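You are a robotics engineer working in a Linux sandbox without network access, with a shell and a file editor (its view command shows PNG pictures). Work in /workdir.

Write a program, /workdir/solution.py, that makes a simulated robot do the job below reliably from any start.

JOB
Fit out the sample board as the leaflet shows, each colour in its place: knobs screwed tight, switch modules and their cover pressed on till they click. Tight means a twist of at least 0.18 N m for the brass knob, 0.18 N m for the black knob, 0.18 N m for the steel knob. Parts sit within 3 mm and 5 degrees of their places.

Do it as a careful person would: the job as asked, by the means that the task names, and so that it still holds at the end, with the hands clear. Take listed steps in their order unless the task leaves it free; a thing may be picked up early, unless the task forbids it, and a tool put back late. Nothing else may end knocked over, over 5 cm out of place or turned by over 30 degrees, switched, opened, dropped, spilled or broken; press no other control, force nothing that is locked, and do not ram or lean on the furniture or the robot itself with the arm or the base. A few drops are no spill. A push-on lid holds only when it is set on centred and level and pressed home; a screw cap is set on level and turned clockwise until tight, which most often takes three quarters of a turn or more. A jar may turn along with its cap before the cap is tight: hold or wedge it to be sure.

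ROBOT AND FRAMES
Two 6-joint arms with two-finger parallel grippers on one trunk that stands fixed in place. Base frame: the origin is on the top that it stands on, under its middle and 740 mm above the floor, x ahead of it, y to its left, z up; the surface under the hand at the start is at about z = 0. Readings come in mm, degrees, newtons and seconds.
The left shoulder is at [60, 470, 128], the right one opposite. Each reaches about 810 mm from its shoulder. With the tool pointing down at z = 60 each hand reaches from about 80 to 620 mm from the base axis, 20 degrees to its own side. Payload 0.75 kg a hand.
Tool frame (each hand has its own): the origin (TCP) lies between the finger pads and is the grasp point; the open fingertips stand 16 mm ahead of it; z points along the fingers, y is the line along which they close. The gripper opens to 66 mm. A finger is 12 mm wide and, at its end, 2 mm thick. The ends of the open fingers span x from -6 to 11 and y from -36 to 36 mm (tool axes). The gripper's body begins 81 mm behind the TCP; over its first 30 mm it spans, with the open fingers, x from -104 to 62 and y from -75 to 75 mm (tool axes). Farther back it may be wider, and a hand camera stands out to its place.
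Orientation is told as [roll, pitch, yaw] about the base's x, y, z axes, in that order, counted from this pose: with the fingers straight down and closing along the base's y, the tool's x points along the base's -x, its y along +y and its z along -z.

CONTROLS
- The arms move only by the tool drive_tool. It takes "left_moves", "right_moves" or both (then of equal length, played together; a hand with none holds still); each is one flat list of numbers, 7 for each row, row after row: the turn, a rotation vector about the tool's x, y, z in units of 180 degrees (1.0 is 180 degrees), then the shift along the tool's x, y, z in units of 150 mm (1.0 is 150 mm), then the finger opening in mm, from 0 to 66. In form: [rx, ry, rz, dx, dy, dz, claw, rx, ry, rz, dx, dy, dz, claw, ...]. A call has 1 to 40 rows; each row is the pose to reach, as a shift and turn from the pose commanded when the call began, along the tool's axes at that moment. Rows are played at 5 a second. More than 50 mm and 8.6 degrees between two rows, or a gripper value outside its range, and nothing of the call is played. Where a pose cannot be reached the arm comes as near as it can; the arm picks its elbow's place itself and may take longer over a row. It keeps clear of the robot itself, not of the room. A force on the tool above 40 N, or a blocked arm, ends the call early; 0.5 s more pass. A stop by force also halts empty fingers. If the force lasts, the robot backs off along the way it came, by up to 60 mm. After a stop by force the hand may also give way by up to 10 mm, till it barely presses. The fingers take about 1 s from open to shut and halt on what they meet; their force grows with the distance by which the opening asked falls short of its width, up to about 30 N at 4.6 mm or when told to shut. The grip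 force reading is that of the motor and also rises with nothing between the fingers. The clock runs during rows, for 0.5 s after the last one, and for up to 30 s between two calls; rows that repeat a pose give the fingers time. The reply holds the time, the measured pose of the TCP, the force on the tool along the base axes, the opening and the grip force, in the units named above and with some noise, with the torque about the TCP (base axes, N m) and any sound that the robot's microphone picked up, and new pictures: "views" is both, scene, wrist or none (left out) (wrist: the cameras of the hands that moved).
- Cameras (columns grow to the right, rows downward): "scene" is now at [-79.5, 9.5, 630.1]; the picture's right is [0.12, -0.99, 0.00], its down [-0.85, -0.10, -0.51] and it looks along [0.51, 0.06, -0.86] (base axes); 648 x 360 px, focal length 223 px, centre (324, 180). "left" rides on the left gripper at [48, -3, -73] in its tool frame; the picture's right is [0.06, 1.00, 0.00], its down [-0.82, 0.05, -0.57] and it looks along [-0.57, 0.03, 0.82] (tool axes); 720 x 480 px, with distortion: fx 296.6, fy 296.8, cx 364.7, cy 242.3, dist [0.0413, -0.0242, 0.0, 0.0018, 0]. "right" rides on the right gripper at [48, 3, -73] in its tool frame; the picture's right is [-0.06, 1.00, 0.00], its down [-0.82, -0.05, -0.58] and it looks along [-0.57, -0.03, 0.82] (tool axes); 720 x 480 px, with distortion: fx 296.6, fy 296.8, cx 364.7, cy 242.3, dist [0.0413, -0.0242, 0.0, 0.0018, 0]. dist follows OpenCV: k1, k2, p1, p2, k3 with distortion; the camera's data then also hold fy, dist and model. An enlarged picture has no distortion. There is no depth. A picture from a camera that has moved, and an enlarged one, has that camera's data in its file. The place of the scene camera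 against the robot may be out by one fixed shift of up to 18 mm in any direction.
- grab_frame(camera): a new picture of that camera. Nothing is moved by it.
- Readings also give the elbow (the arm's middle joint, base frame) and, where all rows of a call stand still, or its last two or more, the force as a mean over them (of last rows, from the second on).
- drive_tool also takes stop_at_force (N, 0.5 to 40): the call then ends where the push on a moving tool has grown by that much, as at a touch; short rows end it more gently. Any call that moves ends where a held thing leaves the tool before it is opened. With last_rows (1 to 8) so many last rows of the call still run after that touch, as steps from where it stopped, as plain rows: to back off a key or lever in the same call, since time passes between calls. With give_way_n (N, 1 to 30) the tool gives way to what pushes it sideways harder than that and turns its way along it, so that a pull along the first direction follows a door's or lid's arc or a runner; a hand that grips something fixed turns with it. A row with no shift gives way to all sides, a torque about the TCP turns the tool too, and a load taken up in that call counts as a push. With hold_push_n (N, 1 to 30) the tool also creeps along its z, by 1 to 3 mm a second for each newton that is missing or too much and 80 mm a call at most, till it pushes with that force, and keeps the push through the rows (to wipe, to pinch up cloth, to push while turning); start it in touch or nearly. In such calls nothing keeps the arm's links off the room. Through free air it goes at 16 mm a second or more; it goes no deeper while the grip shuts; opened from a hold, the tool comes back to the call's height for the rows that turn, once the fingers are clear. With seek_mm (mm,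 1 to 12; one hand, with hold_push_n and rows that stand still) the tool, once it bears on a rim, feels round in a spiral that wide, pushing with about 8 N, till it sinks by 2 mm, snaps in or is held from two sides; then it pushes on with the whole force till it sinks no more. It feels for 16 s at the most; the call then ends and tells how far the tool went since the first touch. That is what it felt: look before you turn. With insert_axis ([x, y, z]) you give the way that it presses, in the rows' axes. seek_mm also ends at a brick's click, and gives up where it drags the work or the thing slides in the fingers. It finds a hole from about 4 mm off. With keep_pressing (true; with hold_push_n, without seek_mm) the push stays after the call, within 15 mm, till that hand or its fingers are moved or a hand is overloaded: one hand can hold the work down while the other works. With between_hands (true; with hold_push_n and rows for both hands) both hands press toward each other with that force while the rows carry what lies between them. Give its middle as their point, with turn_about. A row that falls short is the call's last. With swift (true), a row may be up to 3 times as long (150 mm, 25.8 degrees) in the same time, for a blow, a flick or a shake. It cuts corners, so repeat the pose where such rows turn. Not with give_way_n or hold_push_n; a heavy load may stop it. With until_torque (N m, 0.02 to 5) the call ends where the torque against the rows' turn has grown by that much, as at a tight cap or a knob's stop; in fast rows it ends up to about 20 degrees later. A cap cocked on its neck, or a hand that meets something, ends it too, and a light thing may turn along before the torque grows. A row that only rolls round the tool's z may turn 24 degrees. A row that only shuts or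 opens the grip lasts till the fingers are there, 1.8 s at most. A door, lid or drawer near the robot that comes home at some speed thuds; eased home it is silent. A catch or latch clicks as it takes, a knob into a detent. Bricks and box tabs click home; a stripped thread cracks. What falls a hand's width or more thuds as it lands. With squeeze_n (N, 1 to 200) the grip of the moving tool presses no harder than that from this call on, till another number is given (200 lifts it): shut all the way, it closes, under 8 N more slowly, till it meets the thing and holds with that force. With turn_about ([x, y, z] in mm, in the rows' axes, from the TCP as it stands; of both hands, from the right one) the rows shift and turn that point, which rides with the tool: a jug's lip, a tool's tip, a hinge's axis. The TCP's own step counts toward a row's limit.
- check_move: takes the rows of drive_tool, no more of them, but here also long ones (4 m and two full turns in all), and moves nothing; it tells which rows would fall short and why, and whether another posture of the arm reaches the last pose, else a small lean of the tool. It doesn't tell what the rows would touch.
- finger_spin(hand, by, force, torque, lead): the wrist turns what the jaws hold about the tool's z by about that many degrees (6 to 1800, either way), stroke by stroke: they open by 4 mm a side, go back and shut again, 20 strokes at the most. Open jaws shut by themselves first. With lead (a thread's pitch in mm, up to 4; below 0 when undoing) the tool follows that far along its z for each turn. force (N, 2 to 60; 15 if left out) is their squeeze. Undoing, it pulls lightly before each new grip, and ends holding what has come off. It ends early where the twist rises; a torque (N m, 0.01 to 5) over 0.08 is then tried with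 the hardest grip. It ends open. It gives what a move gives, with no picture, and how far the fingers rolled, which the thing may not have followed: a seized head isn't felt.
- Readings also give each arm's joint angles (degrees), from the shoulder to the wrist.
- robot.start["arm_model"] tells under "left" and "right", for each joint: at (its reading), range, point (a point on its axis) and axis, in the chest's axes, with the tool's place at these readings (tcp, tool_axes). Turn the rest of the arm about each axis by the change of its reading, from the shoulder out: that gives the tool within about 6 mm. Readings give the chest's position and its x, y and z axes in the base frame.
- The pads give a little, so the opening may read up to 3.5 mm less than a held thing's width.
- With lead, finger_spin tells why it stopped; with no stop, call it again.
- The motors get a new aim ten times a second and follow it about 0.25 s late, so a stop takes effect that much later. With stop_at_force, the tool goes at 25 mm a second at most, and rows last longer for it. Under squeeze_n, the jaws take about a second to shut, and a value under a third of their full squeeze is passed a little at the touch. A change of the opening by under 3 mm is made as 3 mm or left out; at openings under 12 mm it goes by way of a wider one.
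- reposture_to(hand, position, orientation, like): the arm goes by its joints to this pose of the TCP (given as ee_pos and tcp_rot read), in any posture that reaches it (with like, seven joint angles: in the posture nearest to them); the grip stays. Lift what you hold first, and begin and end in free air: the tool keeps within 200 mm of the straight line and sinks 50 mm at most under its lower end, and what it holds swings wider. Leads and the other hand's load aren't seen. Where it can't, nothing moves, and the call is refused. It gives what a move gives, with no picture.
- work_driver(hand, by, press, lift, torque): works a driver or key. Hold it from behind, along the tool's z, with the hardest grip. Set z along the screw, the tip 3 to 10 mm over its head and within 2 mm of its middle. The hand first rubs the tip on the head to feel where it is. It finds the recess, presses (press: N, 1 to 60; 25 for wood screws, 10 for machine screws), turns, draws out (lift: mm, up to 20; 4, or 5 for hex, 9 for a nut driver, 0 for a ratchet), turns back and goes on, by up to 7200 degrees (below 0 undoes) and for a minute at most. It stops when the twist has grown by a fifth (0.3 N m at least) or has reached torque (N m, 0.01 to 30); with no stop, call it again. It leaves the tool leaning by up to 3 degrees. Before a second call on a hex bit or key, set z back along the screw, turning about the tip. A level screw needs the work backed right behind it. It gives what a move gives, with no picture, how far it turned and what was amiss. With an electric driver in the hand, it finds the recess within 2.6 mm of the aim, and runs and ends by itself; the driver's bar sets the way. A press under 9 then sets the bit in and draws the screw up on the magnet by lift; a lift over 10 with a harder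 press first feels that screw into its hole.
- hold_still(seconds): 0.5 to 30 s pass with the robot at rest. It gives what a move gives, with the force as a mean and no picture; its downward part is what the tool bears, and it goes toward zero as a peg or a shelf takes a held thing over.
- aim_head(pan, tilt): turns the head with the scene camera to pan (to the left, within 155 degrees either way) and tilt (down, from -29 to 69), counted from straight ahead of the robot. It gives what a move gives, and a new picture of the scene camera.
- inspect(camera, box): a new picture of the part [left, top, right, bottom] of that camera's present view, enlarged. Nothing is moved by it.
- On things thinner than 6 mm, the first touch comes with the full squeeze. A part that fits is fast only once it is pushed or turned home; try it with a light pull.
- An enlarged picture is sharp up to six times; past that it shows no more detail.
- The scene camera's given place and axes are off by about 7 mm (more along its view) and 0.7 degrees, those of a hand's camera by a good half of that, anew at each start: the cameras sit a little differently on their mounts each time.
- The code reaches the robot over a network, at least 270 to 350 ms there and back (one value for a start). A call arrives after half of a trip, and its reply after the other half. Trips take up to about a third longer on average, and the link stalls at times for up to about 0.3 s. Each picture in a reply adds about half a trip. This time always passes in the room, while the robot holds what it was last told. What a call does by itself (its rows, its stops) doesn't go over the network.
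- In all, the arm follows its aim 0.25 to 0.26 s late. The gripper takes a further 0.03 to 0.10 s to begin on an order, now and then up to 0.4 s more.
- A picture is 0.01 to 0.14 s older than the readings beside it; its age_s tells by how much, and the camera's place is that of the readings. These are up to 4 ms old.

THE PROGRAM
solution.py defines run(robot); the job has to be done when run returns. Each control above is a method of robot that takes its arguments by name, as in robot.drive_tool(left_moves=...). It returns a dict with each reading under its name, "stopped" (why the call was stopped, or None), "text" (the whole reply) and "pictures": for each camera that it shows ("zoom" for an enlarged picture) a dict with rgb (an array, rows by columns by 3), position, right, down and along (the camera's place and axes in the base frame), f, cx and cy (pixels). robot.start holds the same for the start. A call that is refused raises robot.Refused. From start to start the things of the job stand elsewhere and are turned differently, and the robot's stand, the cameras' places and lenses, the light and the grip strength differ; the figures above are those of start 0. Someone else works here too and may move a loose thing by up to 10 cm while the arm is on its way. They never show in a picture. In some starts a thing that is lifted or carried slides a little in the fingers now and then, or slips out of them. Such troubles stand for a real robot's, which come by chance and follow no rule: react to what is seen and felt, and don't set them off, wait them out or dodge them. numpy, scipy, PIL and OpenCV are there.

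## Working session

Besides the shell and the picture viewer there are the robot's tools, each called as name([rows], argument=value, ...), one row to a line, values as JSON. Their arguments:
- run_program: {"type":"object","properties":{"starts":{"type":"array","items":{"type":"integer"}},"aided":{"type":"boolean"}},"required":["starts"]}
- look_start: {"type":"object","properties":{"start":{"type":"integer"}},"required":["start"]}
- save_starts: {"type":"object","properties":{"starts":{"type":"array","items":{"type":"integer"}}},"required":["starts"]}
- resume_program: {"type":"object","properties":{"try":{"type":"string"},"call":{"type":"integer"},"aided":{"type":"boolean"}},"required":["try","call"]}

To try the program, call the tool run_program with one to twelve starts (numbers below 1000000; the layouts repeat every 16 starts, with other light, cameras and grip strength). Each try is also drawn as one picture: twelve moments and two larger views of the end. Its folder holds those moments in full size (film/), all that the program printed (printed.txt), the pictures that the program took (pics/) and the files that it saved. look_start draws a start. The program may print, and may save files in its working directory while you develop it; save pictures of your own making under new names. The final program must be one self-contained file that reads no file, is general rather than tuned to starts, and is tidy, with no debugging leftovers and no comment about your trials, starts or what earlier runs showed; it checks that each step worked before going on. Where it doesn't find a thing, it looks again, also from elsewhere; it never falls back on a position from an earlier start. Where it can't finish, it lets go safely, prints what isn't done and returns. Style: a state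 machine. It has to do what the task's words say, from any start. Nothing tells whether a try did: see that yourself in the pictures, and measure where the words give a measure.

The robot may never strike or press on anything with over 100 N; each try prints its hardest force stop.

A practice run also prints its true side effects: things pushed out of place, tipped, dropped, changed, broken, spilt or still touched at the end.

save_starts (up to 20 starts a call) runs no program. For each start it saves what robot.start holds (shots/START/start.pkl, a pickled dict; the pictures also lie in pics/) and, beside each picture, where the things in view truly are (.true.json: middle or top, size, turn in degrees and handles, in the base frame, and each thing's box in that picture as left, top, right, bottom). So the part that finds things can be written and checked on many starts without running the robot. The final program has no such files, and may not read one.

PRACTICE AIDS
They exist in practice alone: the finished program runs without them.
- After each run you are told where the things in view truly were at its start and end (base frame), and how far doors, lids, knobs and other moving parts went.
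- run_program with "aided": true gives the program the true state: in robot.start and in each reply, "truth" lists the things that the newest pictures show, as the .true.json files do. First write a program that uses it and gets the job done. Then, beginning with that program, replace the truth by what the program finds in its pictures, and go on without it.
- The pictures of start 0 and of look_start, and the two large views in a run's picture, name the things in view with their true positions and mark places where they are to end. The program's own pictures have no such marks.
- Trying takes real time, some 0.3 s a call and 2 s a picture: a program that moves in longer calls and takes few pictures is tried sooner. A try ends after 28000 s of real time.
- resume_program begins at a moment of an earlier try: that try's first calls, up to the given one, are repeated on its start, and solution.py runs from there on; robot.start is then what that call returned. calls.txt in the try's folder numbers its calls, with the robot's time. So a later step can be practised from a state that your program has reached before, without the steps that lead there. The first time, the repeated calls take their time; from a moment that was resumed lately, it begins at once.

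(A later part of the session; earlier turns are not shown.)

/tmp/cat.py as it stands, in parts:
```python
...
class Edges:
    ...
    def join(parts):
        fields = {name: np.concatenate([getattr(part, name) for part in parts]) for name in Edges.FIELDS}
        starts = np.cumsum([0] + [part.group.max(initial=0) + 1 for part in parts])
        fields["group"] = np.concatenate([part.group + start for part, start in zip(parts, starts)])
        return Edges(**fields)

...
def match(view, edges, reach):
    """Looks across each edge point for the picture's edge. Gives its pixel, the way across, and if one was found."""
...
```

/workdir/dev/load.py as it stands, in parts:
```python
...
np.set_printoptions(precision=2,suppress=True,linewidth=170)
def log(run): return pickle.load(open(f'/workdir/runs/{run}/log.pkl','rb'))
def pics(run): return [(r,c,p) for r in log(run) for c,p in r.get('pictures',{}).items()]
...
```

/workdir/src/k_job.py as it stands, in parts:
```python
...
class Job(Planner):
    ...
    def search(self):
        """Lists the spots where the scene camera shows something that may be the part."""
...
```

```bash
cd /workdir/dev; cat > story.py <<'E'
"""story.py RUN 'part name' [max lines] : what happened to a part, with the truth"""
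import sys,re,pickle
run,name=sys.argv[1:3]; most=int(sys.argv[3]) if len(sys.argv)>3 else 14
L=pickle.load(open(f'/workdir/runs/{run}/log.pkl','rb')); C=L['calls']
key=name.replace('far ','').replace('near ','')
def truth(n):
    for c in reversed(C[:n]):
        t=[t for t in c.get('truth') or [] if key in t['name']]
        if t: return ' '.join(f"<{[round(v) for v in x['centre']]} y{x['yaw']+90:.0f} t{x.get('tilt')}>" for x in t).replace(',','')
on=False; k=0; print('==',run,name)
for l in open(f'/workdir/runs/{run}/trace.txt'):
    m=re.match(r'\s*(\d+)\s+\d+ STATE (\w+) (.*)',l)
    if m: on=m.group(3)==name
    if 'CHOOSE '+name in l or (on and re.search('SETBACK|examined|leads|CHOOSE '+name+'|DROP|  see |GIVEN',l) and 'let go' not in l):
        if '--all' not in sys.argv and 'DROP' not in l and k==0 and '022' in run: continue
        k+=1
        if k<=most:
            s=re.sub(r'(\d\.\d)\d',r'\1',l.rstrip()[11:]) if 'see' not in l and 'exam' not in l else l.rstrip()[11:]
            print(l[:4],s.replace(name,'').replace('  ',' ')[:130],truth(int(l.split()[0])) if 'exam' in l or 'SETB' in l else '')
E
grep -c GIVEN ../runs/022*/trace.txt; python3 story.py 022_start32 'near switch module' 12; python3 story.py 022_start41 'black knob' 16; python3 story.py 022_start44 'blue door' 8;  python3 story.py 022_start44 'black knob' 16; python3 story.py 022_start44 'switch cover' 8; python3 story.py 022_start45 'brass knob' 8
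```

```text
../runs/022_start32/trace.txt:1
../runs/022_start33/trace.txt:2
../runs/022_start34/trace.txt:0
../runs/022_start38/trace.txt:2
../runs/022_start41/trace.txt:1
../runs/022_start44/trace.txt:4
../runs/022_start45/trace.txt:1
../runs/022_start47/trace.txt:2
== 022_start32 near switch module
1516 DROP [507.4 -110.5 58.7] 
1517 SETBACK bring the slipped out <[418 -93 32] y181 t0> <[498 -68 14] y-20 t82>
1532  leads [510.0 -64.0] [708.0 -566.0] [507.8 -109.6] [538.0 -136.0] [178.0 -568.0] 
1541  examined [511.86 -64.23 18.00] -> [505.30 -64.94 13.08] yaw 160.97 tilt 66.37 0.72 0.61 442 <[418 -93 32] y181 t0> <[498 -68 14] y-20 t82>
1541 SETBACK choose the cannot be reached <[418 -93 32] y181 t0> <[498 -68 14] y-20 t82>
1558  leads [510.0 -64.0] [708.0 -566.0] [501.2 -76.6] [178.0 -568.0] [450.0 -566.0] 
1567  examined [511.86 -64.23 18.00] -> [504.33 -65.46 13.81] yaw 162.50 tilt 69.34 0.69 0.60 442 <[418 -93 32] y181 t0> <[498 -68 14] y-20 t82>
1567 SETBACK choose the cannot be reached <[418 -93 32] y181 t0> <[498 -68 14] y-20 t82>
1584  leads [510.0 -64.0] [708.0 -566.0] [500.2 -77.4] [178.0 -568.0] [450.0 -566.0] 
1593  examined [511.86 -64.23 18.00] -> [504.05 -68.30 14.05] yaw 160.50 tilt 80.17 0.88 0.79 463 <[418 -93 32] y181 t0> <[498 -68 14] y-20 t82>
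1593 SETBACK choose the cannot be reached <[418 -93 32] y181 t0> <[498 -68 14] y-20 t82>
1610  leads [510.0 -64.0] [708.0 -566.0] [499.5 -80.8] [178.0 -568.0] [450.0 -566.0] 
== 022_start41 black knob
1028 DROP [487.0 113.8 55.9] 
1029 SETBACK bring the slipped out <[521 114 13] y155 t180>
1044  leads [508.0 108.0] [508.0 24.0] [486.5 114.3] [506.0 -28.0] [226.0 -164.0] 
1053  examined [509.84 108.31 18.00] -> [525.75 113.11 15.85] yaw -179.66 tilt 173.76 0.89 0.75 210 <[521 114 13] y155 t180>
1054 CHOOSE left 259.3 280 (0 -144) 36.0 [333.6 289.0 18.1 21.5 121.5 93.8] 
1057  see [0.70 0.57 2.36 -1.10 1.63 6.37] 0.84 0.75 49 
1060  see [0.44 1.62 1.54 -1.47 0.12 -3.89] 0.80 0.75 40 
1092  leads [330.0 300.0] [328.0 580.0] [333.2 289.2] [226.0 136.0] [226.0 -164.0] 
1101  examined [331.27 300.93 18.00] -> [341.43 306.94 12.71] yaw 2.09 tilt 1.64 0.76 0.62 177 <[336 306 14] y62 t90>
1102 CHOOSE left 0.3 0 (0 0) 43.0 False 
1105  see [-2.40 -0.28 0.73 -0.01 -0.03 12.33] 0.72 0.49 42 
1106 CHOOSE left 0.3 340 (0 0) 43.0 False 
1109  see [-1.69 0.80 0.08 -0.01 0.02 4.68] 0.59 0.45 34 
1112  see [-0.35 -0.56 1.54 -0.09 0.02 12.04] 0.57 0.38 33 
1116 SETBACK take the fingers did not shut on the  <[339 309 13] y11 t90>
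1133  leads [338.0 304.0] [328.0 580.0] [337.3 306.9] [226.0 -164.0] [226.0 136.0] 
== 022_start44 blue door
 581 DROP [412.4 237.3 64.0] 
 582 SETBACK bring the slipped out <[404 243 9] y5 t0>
 597  leads [398.0 240.0] [520.0 -568.0] [411.5 237.6] [552.0 -568.0] [584.0 -568.0] 
 606  examined [403.98 242.96 12.00] -> [406.47 241.76 9.60] yaw 4.33 tilt 0.10 1.00 1.01 528 <[404 243 9] y5 t0>
 606 SETBACK choose the cannot be reached <[404 243 9] y5 t0>
 623  leads [396.0 240.0] [520.0 -568.0] [406.4 241.7] [552.0 -568.0] [584.0 -568.0] 
 632  examined [401.95 242.96 12.00] -> [406.55 241.99 9.15] yaw 4.47 tilt 0.22 1.00 1.01 555 <[404 243 9] y5 t0>
 632 SETBACK choose the cannot be reached <[404 243 9] y5 t0>
== 022_start44 black knob
1028 DROP [328.5 175.9 80.8] 
1029 SETBACK bring the slipped out <[351 180 36] y-29 t95>
1044  leads [360.0 182.0] [340.0 240.0] [328.5 175.4] [386.0 240.0] [220.0 180.0] 
1053  examined [342.85 175.11 45.00] -> [372.86 162.74 66.35] yaw -172.98 tilt 136.17 0.97 0.44 64 <[351 180 36] y-29 t95>
1062  examined [341.31 240.74 18.00] -> [346.30 250.45 10.00] yaw 33.32 tilt 68.41 0.51 0.40 141 <[351 180 36] y-29 t95>
1071  examined [328.52 175.44 45.00] -> [349.66 182.30 45.65] yaw -143.75 tilt 157.58 0.78 0.56 170 <[351 180 36] y-29 t95>
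1072 CHOOSE left 214.4 80 (0 -128) 43.0 [307.0 299.8 13.0 -62.1 73.3 -61.4] 
1075  see [0.94 -1.96 -0.09 0.61 0.49 20.17] 0.55 0.37 29 
1075 SETBACK approach the is not where it was <[351 180 36] y-29 t95>
1092  leads [362.0 182.0] [340.0 240.0] [346.2 185.8] [386.0 240.0] [220.0 182.0] 
1101  examined [344.77 175.11 45.00] -> [377.84 159.27 70.90] yaw -164.18 tilt 176.24 0.83 0.57 43 <[351 180 36] y-29 t95>
1102 CHOOSE left 198.8 280 (0 -128) 43.0 [307.0 299.8 13.0 61.5 74.1 62.2] 
1105  see [1.22 -2.87 -5.67 7.11 0.78 5.43] 0.94 0.80 62 
1106 CHOOSE left 201.4 280 (0 -128) 43.0 [307.0 299.8 13.0 61.5 74.1 62.2] 
1109  see [-14.03 -9.81 -1.67 -1.97 -2.15 -10.00] 0.33 0.22 14 
1109 SETBACK approach the is not where it was <[351 180 36] y-29 t95>
== 022_start44 switch cover
1768 DROP [421.4 -150.5 60.0] 
1769 SETBACK bring the slipped out <[424 -150 22] y1 t42>
1784  leads [422.0 -148.0] [400.0 244.0] [421.3 -149.7] [520.0 -568.0] [552.0 -568.0] 
1793  examined [432.22 -151.35 7.00] -> [425.50 -151.81 21.82] yaw -179.39 tilt 42.60 0.99 0.95 680 <[424 -150 22] y1 t42>
1793 SETBACK choose the cannot be reached <[424 -150 22] y1 t42>
1810  leads [422.0 -148.0] [400.0 244.0] [425.4 -148.4] [520.0 -568.0] [552.0 -568.0] 
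1819  examined [432.22 -151.35 7.00] -> [425.36 -151.99 22.12] yaw -179.41 tilt 42.79 0.99 0.95 677 <[424 -150 22] y1 t42>
1819 SETBACK choose the cannot be reached <[424 -150 22] y1 t42>
== 022_start45 brass knob
 806 DROP [389.5 187.9 62.3] 
 807 SETBACK bring the slipped out <[394 246 13] y196 t180>
 822  leads [384.0 240.0] [218.0 136.0] [390.4 186.9] [220.0 86.0] [504.0 -566.0] 
 831  examined [385.56 240.77 18.00] -> [394.34 245.74 13.72] yaw 165.54 tilt 179.52 0.94 0.84 348 <[394 246 13] y196 t180>
 831 SETBACK choose the cannot be reached <[394 246 13] y196 t180>
 848  leads [384.0 240.0] [220.0 134.0] [394.3 245.8] [296.0 -568.0] [506.0 -566.0] 
 857  examined [385.56 240.77 18.00] -> [394.45 245.83 13.73] yaw 170.61 tilt 179.51 0.92 0.83 342 <[394 246 13] y196 t180>
 857 SETBACK choose the cannot be reached <[394 246 13] y196 t180>
```

```bash
cd /workdir/dev; python3 story.py 022_start47 'limestone sample' 12; python3 story.py 022_start47 'green door' 12; python3 story.py 022_start33 'black knob' 12; python3 story.py 022_start33 'switch cover' 8; python3 story.py 022_start44 'far switch module' 4 --all; grep -h SETBACK ../runs/022*/trace.txt | cut -c12- | sed -E 's/(marble|granite|limestone|terrazzo) sample/stone/; s/(blue|white|green) door/door/; s/(far|near) switch module/module/' | cut -c1-90 | sort | uniq -c | sort -rn
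```

```text
== 022_start47 limestone sample
 289 DROP [260.9 -131.5 46.6] 
 290 SETBACK bring the slipped out <[256 -170 25] y163 t90>
 305  leads [266.0 -164.0] [414.0 -6.0] [260.4 -130.7] [696.0 -410.0] [698.0 -538.0] 
 314  examined [269.30 -165.54 14.00] -> [260.69 -166.04 25.43] yaw 45.96 tilt 90.50 0.97 0.80 443 <[256 -170 25] y163 t90>
 315 CHOOSE right 50.1 180 (0 54) 66.0 [252.0 -50.8 32.2 -9.4 9.4 89.8] 
 318  see [1.02 0.62 0.57 0.32 0.26 -0.44] 0.99 0.86 111 
 321  see [0.07 -0.15 -0.33 -0.04 0.03 0.61] 0.99 0.86 111 
 349  leads [264.0 -52.0] [414.0 -6.0] [251.8 -51.7] [696.0 -410.0] [696.0 426.0] 
 358  examined [252.53 -50.49 41.00] -> [250.84 -50.90 41.50] yaw 90.33 tilt 171.36 0.98 0.89 385 <[247 -55 40] y0 t9>
 370 SETBACK choose the cannot be reached <[247 -55 40] y0 t9>
 387  leads [264.0 -52.0] [414.0 -6.0] [250.8 -49.4] [696.0 -410.0] [696.0 426.0] 
 396  examined [252.53 -50.49 41.00] -> [250.99 -50.64 41.15] yaw 90.48 tilt 171.61 0.99 0.90 387 <[247 -55 40] y0 t9>
== 022_start47 green door
 792 DROP [311.4 10.9 61.9] 
 793 SETBACK bring the slipped out <[307 11 46] y1 t24>
 808  leads [328.0 14.0] [698.0 432.0] [311.2 10.0] [698.0 -412.0] [698.0 -530.0] 
 817  examined [319.53 13.52 33.00] -> [310.90 15.03 46.84] yaw 1.11 tilt 24.34 1.00 0.93 560 <[307 11 46] y1 t24>
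 818 CHOOSE left 24.4 0 (0 0) 66.0 False 
 821  see [-0.10 -0.39 0.05 -0.13 0.29 -0.00] 1.00 0.97 122 
 824  see [0.13 0.33 -0.33 0.00 -0.05 0.00] 0.98 0.95 113 
 884 SETBACK insert the does not go in <[306 -9 49] y1 t11>
 889 SETBACK set_down a pose is out of the left hand's reach <[195 76 57] y-90 t0>
 901 CHOOSE left 3.0 0 (0 0) 66.0 False 
 904  see [0.05 -0.43 0.78 -0.20 -0.05 -0.13] 0.96 0.79 99 
 907  see [-0.16 0.01 -0.11 -0.01 0.08 0.06] 0.95 0.75 99 
== 022_start33 black knob
1075 DROP [326.5 15.7 64.8] 
1076 SETBACK bring the slipped out <[336 32 40] y47 t71>
1091  leads [350.0 30.0] [224.0 -120.0] [326.8 16.3] [222.0 -10.0] [220.0 26.0] 
1100  examined [332.58 29.28 45.00] -> [333.23 2.74 42.77] yaw -4.96 tilt 55.43 0.77 0.58 200 <[336 32 40] y47 t71>
1101 CHOOSE left 40.1 0 (0 -46) 43.0 [292.9 -11.4 41.6 -0.0 4.0 1.0] 
1104  see [-10.28 -14.22 0.09 -0.02 -1.52 5.62] 0.53 0.44 33 
1104 SETBACK approach the is not where it was <[336 32 40] y47 t71>
1108 GIVEN UP  
== 022_start33 switch cover
1693 DROP [355.4 -169.5 58.7] 
1694 SETBACK bring the slipped out <[353 -164 5] y181 t0>
1709  leads [342.0 -170.0] [488.0 -570.0] [355.2 -168.2] [-90.0 336.0] [-90.0 -104.0] 
1718  examined [350.89 -173.83 7.00] -> [354.69 -168.57 5.10] yaw 0.66 tilt 0.66 0.95 0.97 515 <[353 -164 5] y181 t0>
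1718 SETBACK choose the cannot be reached <[353 -164 5] y181 t0>
1735  leads [346.0 -170.0] [488.0 -570.0] [354.6 -168.5] [-90.0 334.0] [-90.0 -106.0] 
1744  examined [354.97 -173.83 7.00] -> [354.58 -168.67 4.97] yaw -179.52 tilt 0.33 0.98 1.00 533 <[353 -164 5] y181 t0>
1744 SETBACK choose the cannot be reached <[353 -164 5] y181 t0>
== 022_start44 far switch module
1449  leads [662.0 -280.0] [654.0 -566.0] [654.9 -277.5] [622.0 -566.0] [684.0 -568.0] 
1458  examined [664.35 -280.94 18.00] -> [655.81 -278.20 12.93] yaw 107.88 tilt 0.86 0.98 0.88 402 <[187 -102 14] y22 t0> <[655 -276 14] y-73 t0>
1458 SETBACK choose the cannot be reached <[187 -102 14] y22 t0> <[655 -276 14] y-73 t0>
1475  leads [662.0 -280.0] [656.0 -566.0] [655.9 -278.0] [624.0 -566.0] [702.0 -566.0] 
     31 SETBACK bring the stone slipped out
     24 SETBACK bring the door slipped out
     11 SETBACK bring the module slipped out
      9 SETBACK choose the module cannot be reached
      8 SETBACK choose the switch cover cannot be reached
      8 SETBACK choose the door cannot be reached
      8 SETBACK bring the steel knob slipped out
      8 SETBACK bring the brass knob slipped out
      8 SETBACK bring the black knob slipped out
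      6 SETBACK bring the switch cover slipped out
      5 SETBACK take the right arm was stopped: stopped in row 5 (right hand): the held thing left
      4 SETBACK choose the brass knob cannot be reached
      4 SETBACK approach the stone is not where it was
      3 SETBACK insert the steel knob is askew between the fingers
      3 SETBACK insert the door does not go in
      3 SETBACK choose the stone cannot be reached
      3 SETBACK approach the black knob is not where it was
      2 SETBACK take the black knob is not as it should be between the fingers
      2 SETBACK approach the brass knob is not where it was
      1 SETBACK take the right arm was stopped: stopped in row 1 (right hand): the held thing left
      1 SETBACK take the left arm was stopped: stopped in row 5 (left hand): the held thing left t
      1 SETBACK take the left arm was stopped: stopped in row 1 (left hand): the force on the tool
      1 SETBACK take the fingers do not get down beside the steel knob
      1 SETBACK take the fingers did not shut on the black knob
      1 SETBACK take a pose is out of the left hand's reach
      1 SETBACK set_down the right arm was stopped: stopped in row 8 (right hand): the held thing 
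      1 SETBACK set_down the left arm was stopped: stopped in row 5 (left hand): the held thing le
      1 SETBACK set_down a pose is out of the left hand's reach
      1 SETBACK examine no clear route for the left hand
      1 SETBACK choose the black knob cannot be reached
      1 SETBACK check the stone does not sit in its place
      1 SETBACK check the door does not sit in its place
      1 SETBACK bring the right arm was stopped: stopped in row 7 (right hand): the held thing lef
      1 SETBACK bring the left arm was stopped: stopped in row 6 (left hand): the held thing left 
      1 SETBACK approach the module is not where it was
```

```bash
cd /workdir; ls; wc -l src/*; cat dev/build.sh; ls runs 2>/dev/null | tail -20
```

```text
__pycache__
dev
old
pics
runs
shots
solution.py
src
start0
    99 src/a_base.py
   212 src/b_shapes.py
   196 src/c_view.py
   259 src/d_survey.py
   159 src/d_trail.py
    41 src/e_parts.py
    73 src/f_hand.py
   328 src/g_arm.py
    88 src/h_plan.py
   281 src/i_shop.py
   104 src/j_plan.py
   504 src/k_job.py
    76 src/z_debug.py
  2420 total
#!/bin/bash
# usage: build.sh [extra python lines]  -> development build with tracing
cd /workdir/src; cat [a-y]_*.py z_debug.py > ../solution.py; for l in "$@"; do echo "$l" >> ../solution.py; done; python3 -m py_compile ../solution.py && wc -l ../solution.py
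021_start32
021_start33
021_start34
021_start35
021_start37
021_start38
021_start41
021_start42
021_start44
021_start45
021_start46
021_start47
022_start32
022_start33
022_start34
022_start38
022_start41
022_start44
022_start45
022_start47
```

```bash
cd /workdir; cat src/h_plan.py src/j_plan.py
```

```text
# ---------------------------------------------------------------------------------------------
# Choosing grasps
# ---------------------------------------------------------------------------------------------

HOVER = 45.0
MOST_LEAN = 42.0
TABLE_BLOCK = Block(shift(300, 0, -100), (3000, 3000, 100))
POLE_BLOCKS = [Block(shift(*POLE), (108, 108, 12)), Block(shift(*POLE), (76, 76, 60)),
               Block(shift(*POLE) @ turn_y(-9), (50, 50, 600))]
BASE_BLOCKS = [Block(planar(*shoulder, 0, yaw), size) for shoulder in SHOULDERS.values() for yaw in (0, 45, 90, 135)
               for size in ((215, 89, 20), (140, 58, 105))]


def upright_grip(shape):
    """The hand's pose in a part's frame when it holds the part from straight above."""
    return shift(z=shape.height - shape.grip_depth + FINGERTIP) @ FLIP


class Grasp:
    """A way to take a part. grip is the hand's pose in the part's frame, and hold is that once the pads have aligned it."""

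    def __init__(self, arm, shape, spin, lean, aside, spare):
        self.arm, self.spin, self.lean = arm, spin, lean
        self.width = shape.size[0 if spin % 180 else 1]
        self.opening = min(self.width + spare, WIDE_OPEN)
        pads = shift(z=shape.height - shape.grip_depth + 5)
        place, pitch = turn_z(spin) @ shift(*aside) @ pads, turn_y(lean[1]) @ inverse(pads) @ upright_grip(shape)
        self.grip, self.hold = place @ turn_x(lean[0]) @ pitch, place @ pitch

    def hand(self, pose, back=0.0):
        return pose @ self.grip @ shift(z=-back)

    def rests(self, shape, spot):
        """Poses in which it can leave the part on a spot: upright if it can, else a quarter turn nearer to that."""
        steep = max(0.0, abs(self.lean[1]) - MOST_LEAN)
        if steep > 13 and spot[2, 3] > 0:
            return []
        turns, steep = ((0, 180, 90, 270), steep) if steep <= 13 else (range(0, 360, 60), max(90.0, steep))
        pose = turn_y(-math.copysign(steep, self.lean[1])) @ turn_z(-self.spin) @ inverse(shape.middle)
        return [spot @ planar(0, 0, -carry(pose, shape.hull)[:, 2].min(), turn) @ pose for turn in turns]


def awkwardness(arm, hands, opening, blocks):
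    """How tight or strained a straight approach is; None if it cannot be done."""
    path = [arm.solve(hand) for hand in hands]
    if any(joints is None for joints in path) or np.ptp([joints[5] for joints in path]) > 90:
        return None
    near = [block for block in blocks if block.distance(hands[0][:3, 3]) < 330]
    gaps = arm.gaps(path, near + [TABLE_BLOCK], opening)
    fingers, body = gaps[:-1, 0].min(initial=99), gaps[:, 1].min()
    if fingers < 0.5 or body < 6 or gaps[-1, 0] < 1:
        return None
    stretch = max(0.0, 42 - min(joints[2] for joints in path))
    wound = max(0.0, abs(path[0][5]) - 150)
    return 3 * max(0.0, 7 - fingers) + 0.7 * max(0.0, 30 - body) + 0.5 * stretch + 0.4 * wound


def leans_for(shape, pose):
    """The rolls and pitches against a part with which a hand may take it to a stopover."""
    if tilt_of(pose) > TOPPLED:
        return [(0, side * pitch) for side in (-1, 1) for pitch in (30, 38, 46, 54, 70, 90, 128, 136, 144)]
    rolls = {KNOB: (0,), COVER: (-4, 0, 4)}.get(shape, (-8, 0, 8))
    return [(roll, pitch) for roll in rolls for pitch in range(-30, 31, 10) if roll or pitch]


def ranked_grasps(arm, shape, pose, blocks, leans):
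    """The grasps that an arm can make on a part, with their costs, the best first."""
    spins = range(0, 360, 20 if shape is KNOB else 90 if shape in (STONE, MODULE) else 180)
    variants = [(0, (0, 0, 0), 16), (6, (0, 0, 0), 9), (10, (0, 0, 3), 12), (14, (0, 0, -3), 12)]
    variants += [(16, (side * shape.size[0] / 5, 0, 0), 12) for side in (-1, 1) if shape is not KNOB]
    found = []
    for spin in spins:
        for lean in leans:
            for penalty, aside, spare in variants:
                grasp = Grasp(arm, shape, spin, lean, aside, spare)
                hand = grasp.hand(pose)
                if (grasp.opening < grasp.width + 8 or tilt_of(hand @ FLIP) > MOST_LEAN + 8 or arm.solve(hand) is None
                        or abs(hand[2, 1]) > (0.65 if tilt_of(pose) < TOPPLED else 0.3)):
                    break
                cost = awkwardness(arm, [grasp.hand(pose, back) for back in (0, 15, HOVER)], grasp.opening, blocks)
                if cost is not None:
                    heading = abs(wrap(yaw_of(hand @ FLIP)))
                    found.append((cost + penalty + 1.5 * abs(lean[0]) + 0.4 * abs(lean[1]) + heading / 60, grasp))
                    if cost < 6:
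                        break
    return sorted(found, key=lambda pair: pair[0])


ENTRY = {STONE: BOARD_TOP, DOOR: STUD_TOP, KNOB: STUD_TOP, MODULE: FRAME_TOP, COVER: FRAME_TOP + 5}
STRAIGHT = [(0, 0)]


def by_cost(ways):
    return sorted(ways, key=lambda way: way[0])


class Planner(Workshop):
    """Works out which hand takes a part, how, and where it rests the part if it needs a new grasp."""

    def place_cost(self, arm, part, spin):
        """How awkward it is for an arm to put a part in its place, gripped at the given spin."""
        grip = self.board @ part.place @ turn_z(spin) @ upright_grip(part.shape)
        hands = [shift(z=height) @ grip for height in (0, ENTRY[part.shape] + 10 - part.place[2, 3])]
        blocks = leaflet_blocks(self.leaflet) + POLE_BLOCKS
        cost = awkwardness(arm, hands, min(part.shape.size[1] + 12, WIDE_OPEN), blocks)
        if cost is None:
            return None
        cost += 3 * max(0.0, 35 - arm.solve(hands[1])[2])
        return cost + (abs(arm.solve(grip)[5] + 50) / 20 if part.shape is KNOB else 10 if spin else 0)

    def arm_for_place(self, part, *arms):
        """The arm and the spin of its hand that suit a part's place best."""
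        spins = range(-180, 180, 30) if part.shape is KNOB else (0, 180)
        ways = [(self.place_cost(arm, part, spin), arm, spin) for arm in arms or self.arms for spin in spins]
        ways = [way for way in ways if way[0] is not None]
        if not ways:
            raise Setback(f"the place of the {part.name} is out of reach")
        return by_cost(ways)[0][1:]

    def ways_to_place(self, part, pose):
        """Grasps with which an arm can take a part from pose straight to its place."""
        ways = []
        for arm in self.arms:
            costs = {spin: self.place_cost(arm, part, spin) for spin in (0, 180)}
            if any(cost is not None for cost in costs.values()):
                for cost, grasp in ranked_grasps(arm, part.shape, pose, self.blocks(part), STRAIGHT):
                    more = costs[grasp.spin if part.shape is DOOR else 0]
                    if more is not None and not (part.shape is MODULE and grasp.spin % 180):
                        ways.append((cost + more, grasp, None))
        return by_cost(ways)

    def stopovers(self, part):
        """Level spots where a part can rest for a new grasp, as (cost, pose)."""
        blocks, radius = self.blocks(part), math.hypot(*part.shape.size[:2]) / 2
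        spots = []
        if part.shape is STONE:
            spots += [(2.0, self.board @ shift(-12, (a + b) / 2, BOARD_TOP)) for a, b in zip(COLUMNS, COLUMNS[1:])]
        elif part.shape is not COVER:
            spots += [(0.0, self.board @ stone.place @ shift(z=STONE.height)) for stone in self.parts[:4] if stone.placed]
        places = grid(np.arange(120, 520, 20.0), np.arange(-400, 401, 20.0), [8.0])
        room = np.min([block.distance(places) for block in blocks], 0) - radius
        for aim in ([150, 0], [330, -300], [330, 300]):
            cost = np.linalg.norm(places[:, :2] - aim, axis=1) / 40 + np.maximum(0, 35 - room) / 2 + 1e3 * (room < 14)
            spots += [(3 + cost[i], planar(*places[i, :2], 0, yaw_of(self.board))) for i in np.argsort(cost)[:2]
                      if cost[i] < 1e3]
        return spots

    def onward_cost(self, part, pose):
        """How awkward the next grasp on a part that is left in some pose will be; None if there is none."""
        if tilt_of(pose) < TOPPLED:
            ways = self.ways_to_place(part, levelled(pose, pose[2, 3]))
        else:
            ways = by_cost([(cost + 60,) for arm in self.arms for cost, _ in
                            ranked_grasps(arm, part.shape, pose, self.blocks(part), [(0, -54), (0, 54)])])
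        return ways[0][0] if ways else None

    def ways_to_rest(self, part, grasp, hold, spot):
        """The poses in which a part that is held so can be left on a spot, with their costs."""
        ways, blocks = [], self.blocks(part)
        for down in grasp.rests(part.shape, spot):
            cost = awkwardness(grasp.arm, [shift(z=height) @ down @ hold for height in (0, 25)], grasp.opening, blocks)
            if cost is not None:
                ways.append((cost + 0.3 * tilt_of(down) + abs(wrap(yaw_of(down @ hold @ FLIP))) / 90, down))
        return by_cost(ways)

    def ways_by_stopover(self, part):
        """Grasps that bring a part to a spot where it can be taken anew, with the pose in which it is left there."""
        blocks, spots, ways = self.blocks(part), self.stopovers(part), []
        for arm in self.arms:
            firsts = ranked_grasps(arm, part.shape, part.pose, blocks, STRAIGHT)[:4]
            if not firsts or firsts[0][0] > 15:
                firsts += ranked_grasps(arm, part.shape, part.pose, blocks, leans_for(part.shape, part.pose))[:8]
            for base_cost, spot in spots:
                base_cost += 20 + np.linalg.norm(spot[:2, 3] - part.pose[:2, 3]) / 150
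                rests = by_cost([(base_cost + cost + more, grasp, down) for cost, grasp in firsts
                                 for more, down in self.ways_to_rest(part, grasp, grasp.hold, spot)])
                for cost, grasp, down in rests[:6 if tilt_of(part.pose) > TOPPLED else 2]:
                    onward = self.onward_cost(part, down)
                    if onward is not None:
                        ways.append((cost + onward, grasp, down))
        return by_cost(ways)

    def spots_for_load(self, grasp):
        """The poses in which an arm can leave what it holds, the nearest first."""
        arm, ways = grasp.arm, []
        for base_cost, spot in self.stopovers(arm.load):
            for cost, down in self.ways_to_rest(arm.load, grasp, inverse(arm.held), spot):
                move = offset(down, arm.hand @ arm.held)
                ways.append((base_cost + cost + np.linalg.norm(move[:3]) / 50 + abs(move[5]) / 30, down))
        return [down for _, down in by_cost(ways)]
```

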